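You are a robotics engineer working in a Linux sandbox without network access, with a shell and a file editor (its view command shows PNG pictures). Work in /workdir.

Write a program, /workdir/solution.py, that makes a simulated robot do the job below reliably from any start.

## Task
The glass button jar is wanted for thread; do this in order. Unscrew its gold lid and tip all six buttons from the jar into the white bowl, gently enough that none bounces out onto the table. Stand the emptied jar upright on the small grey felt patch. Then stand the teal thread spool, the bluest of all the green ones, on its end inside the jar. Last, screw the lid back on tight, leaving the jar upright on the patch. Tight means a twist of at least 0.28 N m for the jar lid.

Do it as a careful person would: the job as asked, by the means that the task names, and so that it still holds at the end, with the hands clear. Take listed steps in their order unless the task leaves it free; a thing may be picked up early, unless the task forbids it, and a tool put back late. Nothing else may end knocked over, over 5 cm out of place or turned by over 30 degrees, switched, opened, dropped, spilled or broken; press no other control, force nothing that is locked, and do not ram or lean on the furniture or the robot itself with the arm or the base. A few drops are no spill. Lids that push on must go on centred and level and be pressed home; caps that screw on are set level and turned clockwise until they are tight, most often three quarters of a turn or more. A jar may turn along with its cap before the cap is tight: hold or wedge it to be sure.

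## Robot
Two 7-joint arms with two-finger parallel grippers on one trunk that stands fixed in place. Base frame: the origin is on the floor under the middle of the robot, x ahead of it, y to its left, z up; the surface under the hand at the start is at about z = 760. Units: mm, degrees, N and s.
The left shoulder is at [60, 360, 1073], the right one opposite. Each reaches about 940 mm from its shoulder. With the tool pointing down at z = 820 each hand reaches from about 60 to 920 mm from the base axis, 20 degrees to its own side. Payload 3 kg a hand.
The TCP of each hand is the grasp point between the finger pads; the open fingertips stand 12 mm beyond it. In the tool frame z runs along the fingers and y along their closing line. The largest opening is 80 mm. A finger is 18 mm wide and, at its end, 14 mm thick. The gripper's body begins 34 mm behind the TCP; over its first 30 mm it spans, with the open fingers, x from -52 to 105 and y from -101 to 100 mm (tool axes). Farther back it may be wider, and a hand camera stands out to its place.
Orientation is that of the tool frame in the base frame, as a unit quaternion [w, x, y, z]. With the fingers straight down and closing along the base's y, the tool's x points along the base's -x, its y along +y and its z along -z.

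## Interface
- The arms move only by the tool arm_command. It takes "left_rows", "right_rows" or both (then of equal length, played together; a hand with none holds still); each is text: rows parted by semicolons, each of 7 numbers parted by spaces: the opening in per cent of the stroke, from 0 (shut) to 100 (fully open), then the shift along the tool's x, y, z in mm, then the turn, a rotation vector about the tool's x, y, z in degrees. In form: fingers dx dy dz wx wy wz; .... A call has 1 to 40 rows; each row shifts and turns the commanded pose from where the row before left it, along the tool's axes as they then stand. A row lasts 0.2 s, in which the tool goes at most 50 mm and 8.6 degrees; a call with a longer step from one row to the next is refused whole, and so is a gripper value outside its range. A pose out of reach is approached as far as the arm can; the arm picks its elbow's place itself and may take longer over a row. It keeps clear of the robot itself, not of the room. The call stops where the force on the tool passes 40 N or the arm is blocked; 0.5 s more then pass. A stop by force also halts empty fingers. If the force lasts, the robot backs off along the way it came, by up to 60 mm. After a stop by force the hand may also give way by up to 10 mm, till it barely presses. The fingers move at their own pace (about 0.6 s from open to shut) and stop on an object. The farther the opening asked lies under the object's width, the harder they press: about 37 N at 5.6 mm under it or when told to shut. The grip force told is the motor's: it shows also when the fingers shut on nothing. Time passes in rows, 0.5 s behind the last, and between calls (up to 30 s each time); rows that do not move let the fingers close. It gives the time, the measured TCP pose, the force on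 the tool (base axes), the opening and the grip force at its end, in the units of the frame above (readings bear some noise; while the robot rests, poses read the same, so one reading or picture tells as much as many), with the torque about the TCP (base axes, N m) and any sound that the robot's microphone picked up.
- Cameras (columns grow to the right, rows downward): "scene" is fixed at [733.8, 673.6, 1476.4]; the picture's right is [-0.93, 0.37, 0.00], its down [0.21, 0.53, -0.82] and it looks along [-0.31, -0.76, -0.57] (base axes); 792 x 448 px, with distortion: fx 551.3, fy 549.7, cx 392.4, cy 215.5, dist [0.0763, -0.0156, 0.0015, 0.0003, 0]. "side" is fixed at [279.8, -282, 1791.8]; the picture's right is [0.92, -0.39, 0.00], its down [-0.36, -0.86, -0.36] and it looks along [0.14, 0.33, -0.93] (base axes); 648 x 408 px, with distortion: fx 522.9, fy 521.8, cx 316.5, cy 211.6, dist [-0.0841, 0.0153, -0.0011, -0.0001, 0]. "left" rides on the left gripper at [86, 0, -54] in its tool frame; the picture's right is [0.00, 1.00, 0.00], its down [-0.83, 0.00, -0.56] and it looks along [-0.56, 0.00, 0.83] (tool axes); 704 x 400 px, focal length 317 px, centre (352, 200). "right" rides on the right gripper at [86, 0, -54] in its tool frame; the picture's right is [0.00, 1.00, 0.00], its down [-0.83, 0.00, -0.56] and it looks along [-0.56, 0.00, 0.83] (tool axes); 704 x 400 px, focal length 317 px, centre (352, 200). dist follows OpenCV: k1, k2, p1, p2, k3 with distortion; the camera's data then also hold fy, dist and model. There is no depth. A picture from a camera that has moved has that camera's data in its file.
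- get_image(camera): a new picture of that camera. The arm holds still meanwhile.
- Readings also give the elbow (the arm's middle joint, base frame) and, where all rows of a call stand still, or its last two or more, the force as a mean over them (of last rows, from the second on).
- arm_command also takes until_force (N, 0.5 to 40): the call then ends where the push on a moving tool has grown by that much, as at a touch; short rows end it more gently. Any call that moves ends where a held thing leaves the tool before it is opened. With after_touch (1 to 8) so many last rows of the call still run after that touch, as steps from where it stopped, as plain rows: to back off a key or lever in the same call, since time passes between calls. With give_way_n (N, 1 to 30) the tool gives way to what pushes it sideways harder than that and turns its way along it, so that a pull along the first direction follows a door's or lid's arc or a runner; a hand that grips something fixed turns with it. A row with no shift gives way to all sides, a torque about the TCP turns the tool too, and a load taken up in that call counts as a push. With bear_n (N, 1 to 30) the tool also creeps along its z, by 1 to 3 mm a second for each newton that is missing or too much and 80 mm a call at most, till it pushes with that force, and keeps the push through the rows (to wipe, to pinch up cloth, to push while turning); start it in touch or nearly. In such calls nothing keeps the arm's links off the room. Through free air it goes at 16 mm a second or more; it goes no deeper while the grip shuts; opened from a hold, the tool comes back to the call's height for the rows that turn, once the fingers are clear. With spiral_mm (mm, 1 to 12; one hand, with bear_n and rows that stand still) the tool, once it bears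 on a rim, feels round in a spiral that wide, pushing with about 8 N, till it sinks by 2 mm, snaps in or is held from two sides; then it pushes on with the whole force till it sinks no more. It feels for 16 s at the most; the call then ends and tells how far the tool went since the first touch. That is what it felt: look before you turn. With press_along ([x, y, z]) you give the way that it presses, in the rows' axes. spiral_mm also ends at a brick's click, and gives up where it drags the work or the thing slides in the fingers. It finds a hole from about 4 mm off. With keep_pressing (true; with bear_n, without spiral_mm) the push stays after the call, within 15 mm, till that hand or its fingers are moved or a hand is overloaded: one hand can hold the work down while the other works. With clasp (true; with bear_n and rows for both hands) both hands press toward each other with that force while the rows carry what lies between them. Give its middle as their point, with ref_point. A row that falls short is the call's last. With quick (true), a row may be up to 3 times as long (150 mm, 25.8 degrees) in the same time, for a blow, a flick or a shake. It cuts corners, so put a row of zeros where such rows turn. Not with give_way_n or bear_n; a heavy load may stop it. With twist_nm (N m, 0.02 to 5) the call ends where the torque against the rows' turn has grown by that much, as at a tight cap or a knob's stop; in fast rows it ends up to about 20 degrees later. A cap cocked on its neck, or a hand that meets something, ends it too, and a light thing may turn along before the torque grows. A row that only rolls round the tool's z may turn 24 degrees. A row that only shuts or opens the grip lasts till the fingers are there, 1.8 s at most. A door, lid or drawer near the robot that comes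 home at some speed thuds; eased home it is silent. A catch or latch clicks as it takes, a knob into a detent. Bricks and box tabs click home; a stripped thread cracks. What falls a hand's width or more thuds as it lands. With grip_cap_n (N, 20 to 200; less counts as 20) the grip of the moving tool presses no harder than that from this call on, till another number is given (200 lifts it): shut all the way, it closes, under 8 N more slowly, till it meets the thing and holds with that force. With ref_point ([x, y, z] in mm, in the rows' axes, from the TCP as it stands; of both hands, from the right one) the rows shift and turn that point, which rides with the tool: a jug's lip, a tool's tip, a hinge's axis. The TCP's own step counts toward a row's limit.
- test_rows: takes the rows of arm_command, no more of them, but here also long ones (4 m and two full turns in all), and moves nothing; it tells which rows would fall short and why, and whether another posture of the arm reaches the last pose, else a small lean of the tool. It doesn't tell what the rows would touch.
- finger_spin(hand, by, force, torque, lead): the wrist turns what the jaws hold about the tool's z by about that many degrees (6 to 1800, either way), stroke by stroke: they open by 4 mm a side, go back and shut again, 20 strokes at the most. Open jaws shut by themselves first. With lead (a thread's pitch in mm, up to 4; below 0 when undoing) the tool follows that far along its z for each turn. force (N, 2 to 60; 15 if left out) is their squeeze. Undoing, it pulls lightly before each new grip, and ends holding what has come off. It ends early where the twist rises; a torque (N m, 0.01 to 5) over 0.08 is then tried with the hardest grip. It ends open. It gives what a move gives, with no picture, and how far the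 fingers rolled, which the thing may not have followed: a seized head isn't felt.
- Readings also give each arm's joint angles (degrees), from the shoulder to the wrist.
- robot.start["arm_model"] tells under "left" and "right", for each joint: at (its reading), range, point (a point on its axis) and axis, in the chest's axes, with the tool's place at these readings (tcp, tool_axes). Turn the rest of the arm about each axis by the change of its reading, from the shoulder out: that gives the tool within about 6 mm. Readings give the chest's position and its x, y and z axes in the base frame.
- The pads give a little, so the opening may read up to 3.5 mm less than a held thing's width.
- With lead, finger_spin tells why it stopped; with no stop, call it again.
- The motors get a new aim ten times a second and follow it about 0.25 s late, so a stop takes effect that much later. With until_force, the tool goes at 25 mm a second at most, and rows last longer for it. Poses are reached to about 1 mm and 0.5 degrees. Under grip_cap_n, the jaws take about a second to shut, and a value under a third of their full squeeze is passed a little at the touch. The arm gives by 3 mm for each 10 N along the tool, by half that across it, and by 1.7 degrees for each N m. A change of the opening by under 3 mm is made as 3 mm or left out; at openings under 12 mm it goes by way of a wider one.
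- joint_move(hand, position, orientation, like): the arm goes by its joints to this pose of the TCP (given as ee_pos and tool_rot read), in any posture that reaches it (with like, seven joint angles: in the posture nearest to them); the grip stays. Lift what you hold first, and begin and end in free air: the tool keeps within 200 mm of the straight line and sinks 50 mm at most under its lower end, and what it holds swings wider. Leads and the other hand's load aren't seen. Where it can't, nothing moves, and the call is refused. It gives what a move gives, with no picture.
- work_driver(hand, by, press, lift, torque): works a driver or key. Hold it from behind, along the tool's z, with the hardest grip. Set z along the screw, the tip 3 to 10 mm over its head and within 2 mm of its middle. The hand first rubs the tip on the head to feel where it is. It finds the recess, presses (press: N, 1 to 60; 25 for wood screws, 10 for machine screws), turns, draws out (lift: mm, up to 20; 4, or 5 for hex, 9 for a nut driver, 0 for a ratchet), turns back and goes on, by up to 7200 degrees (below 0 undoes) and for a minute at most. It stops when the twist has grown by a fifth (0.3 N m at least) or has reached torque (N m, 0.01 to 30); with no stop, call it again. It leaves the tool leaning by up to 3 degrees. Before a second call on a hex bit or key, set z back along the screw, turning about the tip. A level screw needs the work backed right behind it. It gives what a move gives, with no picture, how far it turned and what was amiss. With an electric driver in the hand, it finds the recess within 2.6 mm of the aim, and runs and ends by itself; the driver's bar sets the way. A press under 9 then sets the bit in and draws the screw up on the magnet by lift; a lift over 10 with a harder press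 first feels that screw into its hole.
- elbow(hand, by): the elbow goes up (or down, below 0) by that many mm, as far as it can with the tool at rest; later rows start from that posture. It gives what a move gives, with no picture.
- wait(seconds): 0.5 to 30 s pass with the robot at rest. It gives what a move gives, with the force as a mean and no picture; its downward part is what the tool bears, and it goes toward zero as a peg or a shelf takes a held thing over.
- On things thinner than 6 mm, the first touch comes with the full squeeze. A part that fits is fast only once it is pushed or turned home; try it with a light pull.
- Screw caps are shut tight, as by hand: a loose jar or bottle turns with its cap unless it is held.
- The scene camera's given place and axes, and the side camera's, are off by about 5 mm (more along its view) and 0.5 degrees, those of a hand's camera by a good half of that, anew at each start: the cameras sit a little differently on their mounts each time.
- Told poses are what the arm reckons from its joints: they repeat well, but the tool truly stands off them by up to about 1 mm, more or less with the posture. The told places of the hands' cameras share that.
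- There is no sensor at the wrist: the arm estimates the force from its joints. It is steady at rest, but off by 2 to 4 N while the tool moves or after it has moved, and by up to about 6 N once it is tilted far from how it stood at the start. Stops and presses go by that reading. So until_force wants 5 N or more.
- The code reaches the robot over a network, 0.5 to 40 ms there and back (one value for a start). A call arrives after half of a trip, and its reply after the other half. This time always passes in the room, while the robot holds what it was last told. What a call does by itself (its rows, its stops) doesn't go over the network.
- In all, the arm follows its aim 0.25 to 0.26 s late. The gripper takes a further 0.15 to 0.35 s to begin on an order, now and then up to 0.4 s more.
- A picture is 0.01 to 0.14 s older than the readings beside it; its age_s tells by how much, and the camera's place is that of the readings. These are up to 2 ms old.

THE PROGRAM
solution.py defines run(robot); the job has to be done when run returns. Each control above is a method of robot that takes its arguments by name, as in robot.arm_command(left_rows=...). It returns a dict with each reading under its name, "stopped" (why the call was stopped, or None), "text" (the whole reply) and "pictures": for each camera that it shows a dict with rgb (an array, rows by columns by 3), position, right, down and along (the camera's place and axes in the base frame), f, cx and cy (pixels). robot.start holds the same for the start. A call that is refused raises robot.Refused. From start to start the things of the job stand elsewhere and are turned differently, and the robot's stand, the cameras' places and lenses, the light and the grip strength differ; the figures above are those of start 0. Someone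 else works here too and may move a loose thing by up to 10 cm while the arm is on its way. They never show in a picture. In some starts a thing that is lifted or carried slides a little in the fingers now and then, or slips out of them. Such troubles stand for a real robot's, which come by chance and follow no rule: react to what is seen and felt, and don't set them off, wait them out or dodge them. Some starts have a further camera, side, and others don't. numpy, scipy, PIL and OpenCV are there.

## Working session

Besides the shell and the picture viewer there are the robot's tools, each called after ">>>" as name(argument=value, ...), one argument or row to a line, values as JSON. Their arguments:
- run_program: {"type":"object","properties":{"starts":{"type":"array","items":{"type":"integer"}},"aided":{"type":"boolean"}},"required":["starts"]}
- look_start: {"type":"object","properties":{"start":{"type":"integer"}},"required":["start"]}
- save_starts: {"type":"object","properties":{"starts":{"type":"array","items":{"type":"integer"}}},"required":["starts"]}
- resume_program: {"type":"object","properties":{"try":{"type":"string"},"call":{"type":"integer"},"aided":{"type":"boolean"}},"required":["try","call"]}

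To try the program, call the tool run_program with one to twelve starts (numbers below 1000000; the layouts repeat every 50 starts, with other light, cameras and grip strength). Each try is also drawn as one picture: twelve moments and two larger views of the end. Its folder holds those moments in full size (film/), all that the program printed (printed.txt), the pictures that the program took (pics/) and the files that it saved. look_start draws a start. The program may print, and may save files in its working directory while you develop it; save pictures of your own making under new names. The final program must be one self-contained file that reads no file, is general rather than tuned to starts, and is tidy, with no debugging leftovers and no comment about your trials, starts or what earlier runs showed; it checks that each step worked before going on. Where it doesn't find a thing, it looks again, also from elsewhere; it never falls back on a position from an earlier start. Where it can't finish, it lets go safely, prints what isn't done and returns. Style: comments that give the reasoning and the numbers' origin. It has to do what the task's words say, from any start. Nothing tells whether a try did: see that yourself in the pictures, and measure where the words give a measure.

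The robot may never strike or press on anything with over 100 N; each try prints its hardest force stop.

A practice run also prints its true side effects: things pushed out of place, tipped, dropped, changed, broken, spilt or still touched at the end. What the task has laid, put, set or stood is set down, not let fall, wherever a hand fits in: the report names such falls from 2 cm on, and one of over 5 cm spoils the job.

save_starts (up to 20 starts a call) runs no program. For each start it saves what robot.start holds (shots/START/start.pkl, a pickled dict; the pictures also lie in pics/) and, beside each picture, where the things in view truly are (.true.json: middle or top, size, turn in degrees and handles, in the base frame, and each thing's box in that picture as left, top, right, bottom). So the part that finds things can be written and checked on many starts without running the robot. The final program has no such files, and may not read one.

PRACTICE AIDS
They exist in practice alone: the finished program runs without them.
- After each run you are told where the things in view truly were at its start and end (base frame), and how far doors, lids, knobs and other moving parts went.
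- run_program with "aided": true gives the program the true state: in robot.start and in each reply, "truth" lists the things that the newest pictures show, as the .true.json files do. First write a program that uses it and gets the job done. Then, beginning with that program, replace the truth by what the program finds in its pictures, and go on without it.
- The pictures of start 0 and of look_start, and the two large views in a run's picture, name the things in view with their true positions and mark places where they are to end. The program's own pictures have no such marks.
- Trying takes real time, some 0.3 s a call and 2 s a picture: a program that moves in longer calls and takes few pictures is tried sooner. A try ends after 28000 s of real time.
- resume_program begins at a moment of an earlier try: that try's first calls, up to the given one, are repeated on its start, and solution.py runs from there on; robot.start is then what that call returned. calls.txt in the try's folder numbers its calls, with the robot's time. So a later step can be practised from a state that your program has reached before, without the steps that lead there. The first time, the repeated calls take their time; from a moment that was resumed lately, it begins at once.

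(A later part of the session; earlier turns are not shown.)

>>> run_program(
  starts=[430,431,432,433,434,435,436,437,438,439],
)

```text
start 430: the program ran to its end; ended at 478 s after 316 calls; force stops 0; side effects: none; picture: runs/103_start430/film.png
truly, at the start (base frame, mm): button jar middle [374.0, 83.0, 809.0], turned 156.0 degrees; damping bowl middle [429.0, -270.0, 786.0], turned -29.0 degrees; button middle [375.0, 69.0, 766.0], turned -164.0 degrees; button middle [363.0, 75.0, 769.0], turned -84.0 degrees; button middle [387.0, 77.0, 769.0], turned -44.0 degrees; button middle [372.0, 97.0, 769.0], turned -4.0 degrees; felt patch middle [454.0, 282.0, 761.0], turned 53.0 degrees; thread spool middle [808.0, 89.0, 778.0], turned 31.0 degrees; snap press lever middle [812.0, -260.0, 1070.0], turned to -0.0 degrees (shut 0.0, open 32.0); press ram middle [872.0, -260.0, 922.0], slid to -0.0 (shut 0.0, open 39.0); handwheel middle [755.0, 531.0, 975.0], turned to -0.0 degrees (shut 0.0, open 360.0); lint roller middle [669.0, 346.0, 785.0], turned 1.0 degrees; stitch length dial middle [694.0, 601.0, 978.0], turned to -20.0 degrees (shut -60.0, open 60.0); jar lid middle [374.0, 83.0, 854.0], turned 156.0 degrees; moss green thread spool middle [618.0, 228.0, 775.0], turned 34.0 degrees; forest green thread spool middle [646.0, 245.0, 775.0], turned 33.0 degrees
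truly, at the end (base frame, mm): button jar middle [455.0, 281.0, 812.0], turned 176.0 degrees; damping bowl middle [429.0, -270.0, 786.0], turned -29.0 degrees; button middle [448.0, -267.0, 771.0], turned 24.0 degrees; button middle [437.0, -288.0, 775.0], turned -170.0 degrees; button middle [410.0, -268.0, 771.0], turned 136.0 degrees; button middle [414.0, -282.0, 769.0], turned -163.0 degrees; button middle [432.0, -268.0, 769.0], turned -117.0 degrees; felt patch middle [454.0, 283.0, 761.0], turned 53.0 degrees; thread spool middle [454.0, 281.0, 795.0], turned 164.0 degrees; jar lid middle [455.0, 281.0, 857.0], turned 45.0 degrees; stitch length dial middle [694.0, 601.0, 978.0], turned to -20.0 degrees (shut -60.0, open 60.0)
truly, parts that move: snap press lever turns from 0 (shut) to 32 (open) degrees: -0 at the start, -0 to -0 on the way, -0 at the end; press ram slides from 0 (shut) to 39 (open) mm: -0 at the start, -0 to -0 on the way, -0 at the end; handwheel turns from 0 (shut) to 360 (open) degrees: -0 at the start, -0 to -0 on the way, -0 at the end; stitch length dial turns from -60 (shut) to 60 (open) degrees: -20 at the start, -20 to -20 on the way, -20 at the end; bobbin winder shaft turns from 0 (shut) to 360 (open) degrees: 0 at the start, 0 to 0 on the way, 0 at the end; lint roller drum turns from 0 (shut) to 360 (open) degrees: 0 at the start, 0 to 0 on the way, 0 at the end
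The lid is tightened to about 0.61 N m.
Done.

start 431: the program ran to its end; ended at 655 s after 433 calls; force stops 0; side effects: none; picture: runs/103_start431/film.png
truly, at the start (base frame, mm): button jar middle [304.0, 53.0, 809.0], turned 111.0 degrees; damping bowl middle [361.0, -239.0, 786.0], turned -34.0 degrees; button middle [290.0, 55.0, 769.0], turned -129.0 degrees; button middle [313.0, 64.0, 769.0], turned -49.0 degrees; felt patch middle [424.0, 489.0, 761.0], turned -153.0 degrees; thread spool middle [758.0, 189.0, 778.0], turned 31.0 degrees; snap press lever middle [762.0, -160.0, 1070.0], turned to -0.0 degrees (shut 0.0, open 32.0); press ram middle [822.0, -160.0, 922.0], slid to -0.0 (shut 0.0, open 39.0); sticky tape roll middle [692.0, -233.0, 805.0], turned -8.0 degrees; tailors chalk middle [552.0, -219.0, 763.0], turned -70.0 degrees; tape dispenser middle [670.0, -230.0, 787.0], turned -8.0 degrees; snap fastener middle [691.0, -93.0, 766.0], turned -90.0 degrees; moss green thread spool middle [568.0, 328.0, 775.0], turned 34.0 degrees; jar lid middle [304.0, 53.0, 854.0], turned 111.0 degrees; snap fastener middle [698.0, -51.0, 766.0], turned -90.0 degrees; snap fastener middle [720.0, -99.0, 766.0], turned -90.0 degrees
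truly, at the end (base frame, mm): button jar middle [424.0, 485.0, 812.0], turned 116.0 degrees; damping bowl middle [361.0, -239.0, 786.0], turned -34.0 degrees; button middle [378.0, -246.0, 771.0], turned 35.0 degrees; button middle [354.0, -222.0, 772.0], turned -149.0 degrees; button middle [341.0, -235.0, 774.0], turned 44.0 degrees; button middle [345.0, -235.0, 769.0], turned -29.0 degrees; button middle [361.0, -265.0, 773.0], turned 160.0 degrees; button middle [372.0, -230.0, 769.0], turned -33.0 degrees; felt patch middle [424.0, 488.0, 761.0], turned -153.0 degrees; thread spool middle [423.0, 484.0, 795.0], turned -159.0 degrees; jar lid middle [424.0, 485.0, 857.0], turned 136.0 degrees; stitch length dial middle [644.0, 701.0, 978.0], turned to -20.0 degrees (shut -60.0, open 60.0)
truly, parts that move: snap press lever turns from 0 (shut) to 32 (open) degrees: -0 at the start, -0 to -0 on the way, -0 at the end; press ram slides from 0 (shut) to 39 (open) mm: -0 at the start, -0 to -0 on the way, -0 at the end; lint roller drum turns from 0 (shut) to 360 (open) degrees: 0 at the start, 0 to 0 on the way, 0 at the end; handwheel turns from 0 (shut) to 360 (open) degrees: -0 at the start, -0 to -0 on the way, -0 at the end; stitch length dial turns from -60 (shut) to 60 (open) degrees: -20 at the start, -20 to -20 on the way, -20 at the end; iron heat dial turns from 0 (shut) to 270 (open) degrees: 0 at the start, 0 to 0 on the way, 0 at the end; stitch pattern dial turns from -60 (shut) to 60 (open) degrees: -60 at the start, -60 to -60 on the way, -60 at the end; power switch slides from 0 (shut) to 22 (open) mm: 0 at the start, 0 to 0 on the way, 0 at the end
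While screwing the lid on: the left hand was stopped: stopped in row 1 (left hand): the held thing left the tool; the commanded pose is now the measured one
The lid is tightened to about 0.77 N m.
Done.

start 432: the program ran to its end; ended at 561 s after 358 calls; force stops 0; side effects: none; picture: runs/103_start432/film.png
truly, at the start (base frame, mm): button jar middle [451.0, -160.0, 809.0], turned -165.0 degrees; damping bowl middle [323.0, -105.0, 786.0], turned -178.0 degrees; button middle [438.0, -164.0, 766.0], turned -165.0 degrees; button middle [461.0, -170.0, 766.0], turned -125.0 degrees; button middle [455.0, -147.0, 766.0], turned -85.0 degrees; button middle [447.0, -173.0, 769.0], turned -45.0 degrees; button middle [464.0, -156.0, 769.0], turned -5.0 degrees; button middle [441.0, -150.0, 769.0], turned 35.0 degrees; felt patch middle [278.0, 319.0, 761.0], turned 74.0 degrees; thread spool middle [758.0, 139.0, 778.0], turned 31.0 degrees; snap press lever middle [762.0, -210.0, 1070.0], turned to -0.0 degrees (shut 0.0, open 32.0); jar lid middle [451.0, -160.0, 854.0], turned -165.0 degrees; tailors chalk middle [552.0, -269.0, 763.0], turned -70.0 degrees; sticky tape roll middle [692.0, -283.0, 805.0], turned -8.0 degrees; tape dispenser middle [670.0, -280.0, 787.0], turned -8.0 degrees; press ram middle [822.0, -210.0, 922.0], slid to -0.0 (shut 0.0, open 39.0)
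truly, at the end (base frame, mm): button jar middle [294.0, 315.0, 812.0], turned -126.0 degrees; damping bowl middle [323.0, -105.0, 786.0], turned -178.0 degrees; button middle [329.0, -108.0, 769.0], turned 70.0 degrees; button middle [312.0, -94.0, 769.0], turned 175.0 degrees; button middle [310.0, -103.0, 772.0], turned -29.0 degrees; button middle [341.0, -99.0, 772.0], turned 13.0 degrees; button middle [345.0, -112.0, 776.0], turned -122.0 degrees; button middle [325.0, -122.0, 771.0], turned -137.0 degrees; felt patch middle [278.0, 319.0, 761.0], turned 74.0 degrees; thread spool middle [289.0, 306.0, 795.0], turned -165.0 degrees; jar lid middle [294.0, 315.0, 857.0], turned -145.0 degrees; handwheel middle [705.0, 581.0, 975.0], turned to -0.0 degrees (shut 0.0, open 360.0)
truly, parts that move: snap press lever turns from 0 (shut) to 32 (open) degrees: -0 at the start, -0 to -0 on the way, -0 at the end; press ram slides from 0 (shut) to 39 (open) mm: -0 at the start, -0 to -0 on the way, -0 at the end; handwheel turns from 0 (shut) to 360 (open) degrees: -0 at the start, -0 to -0 on the way, -0 at the end; bobbin winder shaft turns from 0 (shut) to 360 (open) degrees: 0 at the start, 0 to 0 on the way, 0 at the end; lint roller drum turns from 0 (shut) to 360 (open) degrees: 0 at the start, 0 to 0 on the way, 0 at the end
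The lid is tightened to about 0.64 N m.
Done.

start 433: the program ran to its end; ended at 541 s after 358 calls; force stops 0; side effects: none; picture: runs/103_start433/film.png
truly, at the start (base frame, mm): button jar middle [417.0, 5.0, 809.0], turned -5.0 degrees; damping bowl middle [325.0, -238.0, 786.0], turned -80.0 degrees; button middle [411.0, 17.0, 766.0], turned 35.0 degrees; button middle [425.0, 16.0, 769.0], turned 115.0 degrees; button middle [403.0, 6.0, 769.0], turned 155.0 degrees; button middle [423.0, -8.0, 769.0], turned -165.0 degrees; felt patch middle [308.0, 248.0, 761.0], turned 77.0 degrees; thread spool middle [708.0, 139.0, 778.0], turned 31.0 degrees; snap press lever middle [712.0, -210.0, 1070.0], turned to -0.0 degrees (shut 0.0, open 32.0); press ram middle [772.0, -210.0, 922.0], slid to -0.0 (shut 0.0, open 39.0); handwheel middle [655.0, 581.0, 975.0], turned to -0.0 degrees (shut 0.0, open 360.0); bobbin winder shaft middle [645.0, 640.0, 1039.0], turned to 0.0 degrees (shut 0.0, open 360.0); forest green thread spool middle [546.0, 295.0, 775.0], turned 33.0 degrees; moss green thread spool middle [518.0, 278.0, 775.0], turned 34.0 degrees; lint roller middle [569.0, 396.0, 785.0], turned 1.0 degrees; taped forest green thread spool middle [604.0, 226.0, 776.0], turned 33.0 degrees
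truly, at the end (base frame, mm): button jar middle [306.0, 248.0, 812.0], turned 94.0 degrees; damping bowl middle [325.0, -238.0, 786.0], turned -80.0 degrees; button middle [345.0, -239.0, 775.0], turned -86.0 degrees; button middle [339.0, -224.0, 771.0], turned -2.0 degrees; button middle [325.0, -257.0, 769.0], turned -37.0 degrees; button middle [308.0, -231.0, 769.0], turned 25.0 degrees; button middle [334.0, -242.0, 771.0], turned -50.0 degrees; button middle [336.0, -263.0, 775.0], turned 103.0 degrees; felt patch middle [308.0, 246.0, 761.0], turned 77.0 degrees; thread spool middle [307.0, 249.0, 795.0], turned 174.0 degrees; stitch length dial middle [594.0, 651.0, 978.0], turned to -20.0 degrees (shut -60.0, open 60.0); jar lid middle [306.0, 248.0, 857.0], turned 136.0 degrees; bobbin winder shaft middle [645.0, 640.0, 1039.0], turned to 0.0 degrees (shut 0.0, open 360.0); handwheel middle [655.0, 581.0, 975.0], turned to -0.0 degrees (shut 0.0, open 360.0); stitch pattern dial middle [594.0, 651.0, 895.0], turned to -60.0 degrees (shut -60.0, open 60.0); linen square middle [504.0, -573.0, 773.0], its own corners [[370.0, -452.0, 773.0], [378.0, -689.0, 774.0], [621.0, -686.0, 773.0], [614.0, -449.0, 774.0]], 100% lying open
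truly, parts that move: snap press lever turns from 0 (shut) to 32 (open) degrees: -0 at the start, -0 to -0 on the way, -0 at the end; press ram slides from 0 (shut) to 39 (open) mm: -0 at the start, -0 to -0 on the way, -0 at the end; handwheel turns from 0 (shut) to 360 (open) degrees: -0 at the start, -0 to -0 on the way, -0 at the end; bobbin winder shaft turns from 0 (shut) to 360 (open) degrees: 0 at the start, 0 to 0 on the way, 0 at the end; stitch length dial turns from -60 (shut) to 60 (open) degrees: -20 at the start, -20 to -20 on the way, -20 at the end; stitch pattern dial turns from -60 (shut) to 60 (open) degrees: -60 at the start, -60 to -60 on the way, -60 at the end; lint roller drum turns from 0 (shut) to 360 (open) degrees: 0 at the start, 0 to 0 on the way, 0 at the end
While tipping the buttons into the bowl: the jar slid in the fingers
The lid is tightened to about 0.65 N m.
Done.

start 434: the program ran to its end; ended at 533 s after 355 calls; force stops 0; side effects: none; picture: runs/103_start434/film.png
truly, at the start (base frame, mm): button jar middle [551.0, 157.0, 809.0], turned -143.0 degrees; damping bowl middle [416.0, -330.0, 786.0], turned 32.0 degrees; button middle [540.0, 149.0, 766.0], turned -143.0 degrees; button middle [564.0, 152.0, 766.0], turned -103.0 degrees; button middle [549.0, 171.0, 766.0], turned -63.0 degrees; button middle [553.0, 143.0, 769.0], turned -23.0 degrees; button middle [562.0, 165.0, 769.0], turned 17.0 degrees; button middle [538.0, 162.0, 769.0], turned 57.0 degrees; felt patch middle [395.0, 227.0, 761.0], turned 117.0 degrees; thread spool middle [858.0, 39.0, 778.0], turned 31.0 degrees; snap press lever middle [862.0, -310.0, 1070.0], turned to -0.0 degrees (shut 0.0, open 32.0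); jar lid middle [551.0, 157.0, 854.0], turned -143.0 degrees; leaf green thread spool middle [740.0, -31.0, 777.0], turned 33.0 degrees; taped bottle green thread spool middle [709.0, 16.0, 777.0], turned 34.0 degrees; taped bottle green thread spool middle [736.0, 36.0, 777.0], turned 34.0 degrees; handwheel middle [805.0, 481.0, 975.0], turned to -0.0 degrees (shut 0.0, open 360.0)
truly, at the end (base frame, mm): button jar middle [398.0, 226.0, 812.0], turned -69.0 degrees; damping bowl middle [416.0, -330.0, 786.0], turned 32.0 degrees; button middle [431.0, -338.0, 769.0], turned -169.0 degrees; button middle [401.0, -326.0, 769.0], turned 53.0 degrees; button middle [397.0, -324.0, 772.0], turned 75.0 degrees; button middle [409.0, -347.0, 769.0], turned 152.0 degrees; button middle [422.0, -314.0, 772.0], turned 121.0 degrees; button middle [427.0, -315.0, 769.0], turned 133.0 degrees; felt patch middle [395.0, 229.0, 761.0], turned 117.0 degrees; thread spool middle [398.0, 226.0, 795.0], turned 147.0 degrees; jar lid middle [398.0, 226.0, 857.0], turned -43.0 degrees
truly, parts that move: snap press lever turns from 0 (shut) to 32 (open) degrees: -0 at the start, -0 to -0 on the way, -0 at the end; handwheel turns from 0 (shut) to 360 (open) degrees: -0 at the start, -0 to -0 on the way, -0 at the end; stitch length dial turns from -60 (shut) to 60 (open) degrees: -20 at the start, -20 to -20 on the way, -20 at the end; bobbin winder shaft turns from 0 (shut) to 360 (open) degrees: 0 at the start, 0 to 0 on the way, 0 at the end; lint roller drum turns from 0 (shut) to 360 (open) degrees: 0 at the start, 0 to 0 on the way, 0 at the end; stitch pattern dial turns from -60 (shut) to 60 (open) degrees: -60 at the start, -60 to -60 on the way, -60 at the end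; press ram slides from 0 (shut) to 39 (open) mm: -0 at the start, -0 to -0 on the way, -0 at the end; power switch slides from 0 (shut) to 22 (open) mm: 0 at the start, 0 to 0 on the way, 0 at the end
While standing the spool in the jar: the left arm was stopped: stopped (left hand): the held thing left the tool; the commanded pose is now the measured one
The lid is tightened to about 0.77 N m.
Done.

start 435: the program ran to its end; ended at 494 s after 324 calls; force stops 0; side effects: none; picture: runs/103_start435/film.png
truly, at the start (base frame, mm): button jar middle [385.0, -125.0, 809.0], turned -80.0 degrees; damping bowl middle [297.0, -338.0, 786.0], turned 65.0 degrees; button middle [396.0, -116.0, 766.0], turned -40.0 degrees; button middle [398.0, -130.0, 769.0], turned 40.0 degrees; button middle [383.0, -111.0, 769.0], turned 80.0 degrees; button middle [374.0, -134.0, 769.0], turned 120.0 degrees; felt patch middle [297.0, 117.0, 761.0], turned 96.0 degrees; thread spool middle [758.0, 89.0, 778.0], turned 31.0 degrees; snap press lever middle [762.0, -260.0, 1070.0], turned to -0.0 degrees (shut 0.0, open 32.0); taped leaf green thread spool middle [697.0, 120.0, 777.0], turned 34.0 degrees; taped jade green thread spool middle [664.0, 106.0, 777.0], turned 34.0 degrees; taped forest green thread spool middle [654.0, 176.0, 776.0], turned 33.0 degrees; leaf green thread spool middle [726.0, 139.0, 778.0], turned 34.0 degrees; forest green thread spool middle [628.0, 158.0, 775.0], turned 33.0 degrees; taped jade green thread spool middle [680.0, 192.0, 775.0], turned 33.0 degrees; taped bottle green thread spool middle [636.0, 86.0, 777.0], turned 34.0 degrees
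truly, at the end (base frame, mm): button jar middle [297.0, 121.0, 812.0], turned -55.0 degrees; damping bowl middle [297.0, -338.0, 786.0], turned 65.0 degrees; button middle [309.0, -350.0, 769.0], turned -51.0 degrees; button middle [290.0, -327.0, 771.0], turned -88.0 degrees; button middle [306.0, -353.0, 772.0], turned 37.0 degrees; button middle [311.0, -332.0, 771.0], turned -20.0 degrees; button middle [278.0, -335.0, 769.0], turned 38.0 degrees; button middle [278.0, -357.0, 773.0], turned -145.0 degrees; felt patch middle [297.0, 118.0, 761.0], turned 96.0 degrees; thread spool middle [297.0, 123.0, 795.0], turned 135.0 degrees
truly, parts that move: snap press lever turns from 0 (shut) to 32 (open) degrees: -0 at the start, -0 to -0 on the way, -0 at the end; press ram slides from 0 (shut) to 39 (open) mm: -0 at the start, -0 to -0 on the way, -0 at the end; handwheel turns from 0 (shut) to 360 (open) degrees: -0 at the start, -0 to -0 on the way, -0 at the end; bobbin winder shaft turns from 0 (shut) to 360 (open) degrees: 0 at the start, 0 to 0 on the way, 0 at the end; stitch length dial turns from -60 (shut) to 60 (open) degrees: -20 at the start, -20 to -20 on the way, -20 at the end; lint roller drum turns from 0 (shut) to 360 (open) degrees: 0 at the start, 0 to 0 on the way, 0 at the end
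The lid is tightened to about 0.64 N m.
Done.

start 436: the program ran to its end; ended at 482 s after 318 calls; force stops 0; side effects: none; picture: runs/103_start436/film.png
truly, at the start (base frame, mm): button jar middle [290.0, 12.0, 809.0], turned 143.0 degrees; damping bowl middle [425.0, -96.0, 786.0], turned 16.0 degrees; button middle [279.0, 20.0, 766.0], turned 143.0 degrees; button middle [288.0, -2.0, 766.0], turned -177.0 degrees; button middle [301.0, 4.0, 769.0], turned -57.0 degrees; felt patch middle [356.0, 421.0, 761.0], turned 150.0 degrees; thread spool middle [758.0, 139.0, 778.0], turned 31.0 degrees; snap press lever middle [762.0, -210.0, 1070.0], turned to -0.0 degrees (shut 0.0, open 32.0); press ram middle [822.0, -210.0, 922.0], slid to -0.0 (shut 0.0, open 39.0); sticky tape roll middle [692.0, -283.0, 805.0], turned -8.0 degrees; snap fastener middle [691.0, -143.0, 766.0], turned -90.0 degrees; snap fastener middle [698.0, -101.0, 766.0], turned -90.0 degrees; tailors chalk middle [552.0, -269.0, 763.0], turned -70.0 degrees; snap tray middle [710.0, -125.0, 767.0], turned -94.0 degrees; jar lid middle [290.0, 12.0, 854.0], turned 143.0 degrees; snap fastener middle [721.0, -119.0, 766.0], turned -90.0 degrees
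truly, at the end (base frame, mm): button jar middle [354.0, 421.0, 812.0], turned -147.0 degrees; damping bowl middle [425.0, -96.0, 786.0], turned 16.0 degrees; button middle [441.0, -91.0, 771.0], turned -59.0 degrees; button middle [442.0, -87.0, 777.0], turned 70.0 degrees; button middle [432.0, -79.0, 773.0], turned 123.0 degrees; button middle [410.0, -94.0, 769.0], turned 31.0 degrees; button middle [438.0, -108.0, 769.0], turned 125.0 degrees; button middle [421.0, -78.0, 771.0], turned -168.0 degrees; felt patch middle [355.0, 420.0, 761.0], turned 150.0 degrees; thread spool middle [353.0, 422.0, 795.0], turned -167.0 degrees; jar lid middle [354.0, 421.0, 857.0], turned -47.0 degrees; stitch length dial middle [644.0, 651.0, 978.0], turned to -20.0 degrees (shut -60.0, open 60.0); bobbin winder shaft middle [695.0, 640.0, 1039.0], turned to 0.0 degrees (shut 0.0, open 360.0); handwheel middle [705.0, 581.0, 975.0], turned to -0.0 degrees (shut 0.0, open 360.0)
truly, parts that move: snap press lever turns from 0 (shut) to 32 (open) degrees: -0 at the start, -0 to -0 on the way, -0 at the end; press ram slides from 0 (shut) to 39 (open) mm: -0 at the start, -0 to -0 on the way, -0 at the end; handwheel turns from 0 (shut) to 360 (open) degrees: -0 at the start, -0 to -0 on the way, -0 at the end; bobbin winder shaft turns from 0 (shut) to 360 (open) degrees: 0 at the start, 0 to 0 on the way, 0 at the end; stitch length dial turns from -60 (shut) to 60 (open) degrees: -20 at the start, -20 to -20 on the way, -20 at the end; stitch pattern dial turns from -60 (shut) to 60 (open) degrees: -60 at the start, -60 to -60 on the way, -60 at the end; power switch slides from 0 (shut) to 22 (open) mm: 0 at the start, 0 to 0 on the way, 0 at the end; lint roller drum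 turns from 0 (shut) to 360 (open) degrees: 0 at the start, 0 to 0 on the way, 0 at the end
The lid is tightened to about 0.86 N m.
Done.

start 437: the program ran to its end; ended at 489 s after 326 calls; force stops 0; side effects: none; picture: runs/103_start437/film.png
truly, at the start (base frame, mm): button jar middle [395.0, 75.0, 809.0], turned -160.0 degrees; damping bowl middle [351.0, -234.0, 786.0], turned 111.0 degrees; button middle [382.0, 70.0, 766.0], turned -160.0 degrees; button middle [406.0, 66.0, 766.0], turned -120.0 degrees; button middle [397.0, 89.0, 766.0], turned -80.0 degrees; button middle [393.0, 61.0, 769.0], turned -40.0 degrees; button middle [408.0, 80.0, 769.0], turned 0.0 degrees; button middle [384.0, 84.0, 769.0], turned 40.0 degrees; felt patch middle [397.0, 208.0, 761.0], turned 45.0 degrees; thread spool middle [808.0, 89.0, 778.0], turned 31.0 degrees; snap press lever middle [812.0, -260.0, 1070.0], turned to -0.0 degrees (shut 0.0, open 32.0); handwheel middle [755.0, 531.0, 975.0], turned to -0.0 degrees (shut 0.0, open 360.0); bobbin winder shaft middle [745.0, 590.0, 1039.0], turned to 0.0 degrees (shut 0.0, open 360.0); press ram middle [872.0, -260.0, 922.0], slid to -0.0 (shut 0.0, open 39.0); stitch length dial middle [694.0, 601.0, 978.0], turned to -20.0 degrees (shut -60.0, open 60.0); lint roller middle [669.0, 346.0, 785.0], turned 1.0 degrees
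truly, at the end (base frame, mm): button jar middle [398.0, 208.0, 812.0], turned -160.0 degrees; damping bowl middle [351.0, -234.0, 786.0], turned 111.0 degrees; button middle [358.0, -227.0, 769.0], turned 177.0 degrees; button middle [365.0, -249.0, 775.0], turned -54.0 degrees; button middle [332.0, -229.0, 769.0], turned 118.0 degrees; button middle [380.0, -230.0, 774.0], turned -18.0 degrees; button middle [345.0, -246.0, 771.0], turned 151.0 degrees; felt patch middle [398.0, 208.0, 761.0], turned 45.0 degrees; thread spool middle [399.0, 207.0, 795.0], turned 164.0 degrees; jar lid middle [398.0, 208.0, 857.0], turned -29.0 degrees; stitch length dial middle [694.0, 601.0, 978.0], turned to -20.0 degrees (shut -60.0, open 60.0)
truly, parts that move: snap press lever turns from 0 (shut) to 32 (open) degrees: -0 at the start, -0 to -0 on the way, -0 at the end; handwheel turns from 0 (shut) to 360 (open) degrees: -0 at the start, -0 to -0 on the way, -0 at the end; bobbin winder shaft turns from 0 (shut) to 360 (open) degrees: 0 at the start, 0 to 0 on the way, 0 at the end; press ram slides from 0 (shut) to 39 (open) mm: -0 at the start, -0 to -0 on the way, -0 at the end; stitch length dial turns from -60 (shut) to 60 (open) degrees: -20 at the start, -20 to -20 on the way, -20 at the end
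The lid is tightened to about 0.65 N m.
Done.

start 438: the program ran to its end; ended at 503 s after 335 calls; force stops 0; side effects: none; picture: runs/103_start438/film.png
truly, at the start (base frame, mm): button jar middle [281.0, 93.0, 809.0], turned 93.0 degrees; damping bowl middle [330.0, -151.0, 786.0], turned 122.0 degrees; button middle [269.0, 86.0, 766.0], turned 133.0 degrees; button middle [293.0, 87.0, 766.0], turned 173.0 degrees; button middle [269.0, 99.0, 769.0], turned -147.0 degrees; button middle [282.0, 79.0, 769.0], turned -107.0 degrees; button middle [293.0, 100.0, 769.0], turned -67.0 degrees; felt patch middle [274.0, 296.0, 761.0], turned 119.0 degrees; thread spool middle [708.0, 189.0, 778.0], turned 31.0 degrees; jar lid middle [281.0, 93.0, 854.0], turned 93.0 degrees; snap press lever middle [712.0, -160.0, 1070.0], turned to -0.0 degrees (shut 0.0, open 32.0); handwheel middle [655.0, 631.0, 975.0], turned to -0.0 degrees (shut 0.0, open 360.0); moss green thread spool middle [518.0, 328.0, 775.0], turned 34.0 degrees; forest green thread spool middle [546.0, 345.0, 775.0], turned 33.0 degrees; bobbin winder shaft middle [645.0, 690.0, 1039.0], turned to 0.0 degrees (shut 0.0, open 360.0); lint roller middle [569.0, 446.0, 785.0], turned 1.0 degrees
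truly, at the end (base frame, mm): button jar middle [283.0, 300.0, 812.0], turned -174.0 degrees; damping bowl middle [330.0, -151.0, 786.0], turned 122.0 degrees; button middle [344.0, -164.0, 773.0], turned -136.0 degrees; button middle [326.0, -145.0, 769.0], turned -55.0 degrees; button middle [355.0, -145.0, 772.0], turned 50.0 degrees; button middle [349.0, -164.0, 776.0], turned 117.0 degrees; button middle [336.0, -162.0, 771.0], turned 154.0 degrees; button middle [320.0, -167.0, 773.0], turned 82.0 degrees; felt patch middle [277.0, 295.0, 761.0], turned 118.0 degrees; thread spool middle [282.0, 300.0, 795.0], turned 152.0 degrees; jar lid middle [283.0, 300.0, 857.0], turned -107.0 degrees; stitch length dial middle [594.0, 701.0, 978.0], turned to -20.0 degrees (shut -60.0, open 60.0); handwheel middle [655.0, 631.0, 975.0], turned to -0.0 degrees (shut 0.0, open 360.0); linen square middle [504.0, -523.0, 773.0], its own corners [[370.0, -402.0, 773.0], [379.0, -639.0, 774.0], [621.0, -636.0, 773.0], [614.0, -399.0, 774.0]], 100% lying open; pressing mat middle [500.0, -520.0, 766.0], turned -89.0 degrees; stitch pattern dial middle [594.0, 701.0, 895.0], turned to -60.0 degrees (shut -60.0, open 60.0)
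truly, parts that move: snap press lever turns from 0 (shut) to 32 (open) degrees: -0 at the start, -0 to -0 on the way, -0 at the end; handwheel turns from 0 (shut) to 360 (open) degrees: -0 at the start, -0 to -0 on the way, -0 at the end; bobbin winder shaft turns from 0 (shut) to 360 (open) degrees: 0 at the start, 0 to 0 on the way, 0 at the end; press ram slides from 0 (shut) to 39 (open) mm: -0 at the start, -0 to -0 on the way, -0 at the end; stitch length dial turns from -60 (shut) to 60 (open) degrees: -20 at the start, -20 to -20 on the way, -20 at the end; stitch pattern dial turns from -60 (shut) to 60 (open) degrees: -60 at the start, -60 to -60 on the way, -60 at the end; lint roller drum turns from 0 (shut) to 360 (open) degrees: 0 at the start, 0 to 0 on the way, 0 at the end
The lid is tightened to about 0.69 N m.
Done.

start 439: the program ran to its end; ended at 574 s after 380 calls; force stops 0; side effects: none; picture: runs/103_start439/film.png
truly, at the start (base frame, mm): button jar middle [366.0, -73.0, 809.0], turned 158.0 degrees; damping bowl middle [419.0, -205.0, 786.0], turned 81.0 degrees; button middle [353.0, -68.0, 766.0], turned 158.0 degrees; button middle [355.0, -82.0, 769.0], turned -82.0 degrees; button middle [379.0, -78.0, 769.0], turned -42.0 degrees; button middle [364.0, -59.0, 769.0], turned -2.0 degrees; felt patch middle [465.0, 509.0, 761.0], turned -47.0 degrees; thread spool middle [808.0, 189.0, 778.0], turned 31.0 degrees; snap press lever middle [812.0, -160.0, 1070.0], turned to -0.0 degrees (shut 0.0, open 32.0); press ram middle [872.0, -160.0, 922.0], slid to -0.0 (shut 0.0, open 39.0); sticky tape roll middle [742.0, -233.0, 805.0], turned -8.0 degrees; tape dispenser middle [720.0, -230.0, 787.0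], turned -8.0 degrees; moss green thread spool middle [618.0, 328.0, 775.0], turned 34.0 degrees; forest green thread spool middle [651.0, 244.0, 775.0], turned 33.0 degrees; sponge middle [715.0, -320.0, 776.0]; tailors chalk middle [602.0, -219.0, 763.0], turned -70.0 degrees
truly, at the end (base frame, mm): button jar middle [464.0, 509.0, 812.0], turned -172.0 degrees; damping bowl middle [419.0, -205.0, 786.0], turned 81.0 degrees; button middle [432.0, -219.0, 769.0], turned 11.0 degrees; button middle [436.0, -197.0, 771.0], turned 87.0 degrees; button middle [413.0, -188.0, 772.0], turned -111.0 degrees; button middle [421.0, -186.0, 769.0], turned 80.0 degrees; button middle [416.0, -223.0, 771.0], turned 58.0 degrees; button middle [437.0, -219.0, 774.0], turned -60.0 degrees; felt patch middle [464.0, 509.0, 761.0], turned -47.0 degrees; thread spool middle [465.0, 508.0, 795.0], turned -91.0 degrees; jar lid middle [464.0, 509.0, 857.0], turned 63.0 degrees
truly, parts that move: snap press lever turns from 0 (shut) to 32 (open) degrees: -0 at the start, -0 to -0 on the way, -0 at the end; press ram slides from 0 (shut) to 39 (open) mm: -0 at the start, -0 to -0 on the way, -0 at the end; stitch length dial turns from -60 (shut) to 60 (open) degrees: -20 at the start, -20 to -20 on the way, -20 at the end; stitch pattern dial turns from -60 (shut) to 60 (open) degrees: -60 at the start, -60 to -60 on the way, -60 at the end; handwheel turns from 0 (shut) to 360 (open) degrees: -0 at the start, -0 to -0 on the way, -0 at the end; power switch slides from 0 (shut) to 22 (open) mm: 0 at the start, 0 to 0 on the way, 0 at the end; lint roller drum turns from 0 (shut) to 360 (open) degrees: 0 at the start, 0 to 0 on the way, 0 at the end; bobbin winder shaft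 turns from 0 (shut) to 360 (open) degrees: 0 at the start, 0 to 0 on the way, 0 at the end
The lid is tightened to about 0.84 N m.
Done.
```

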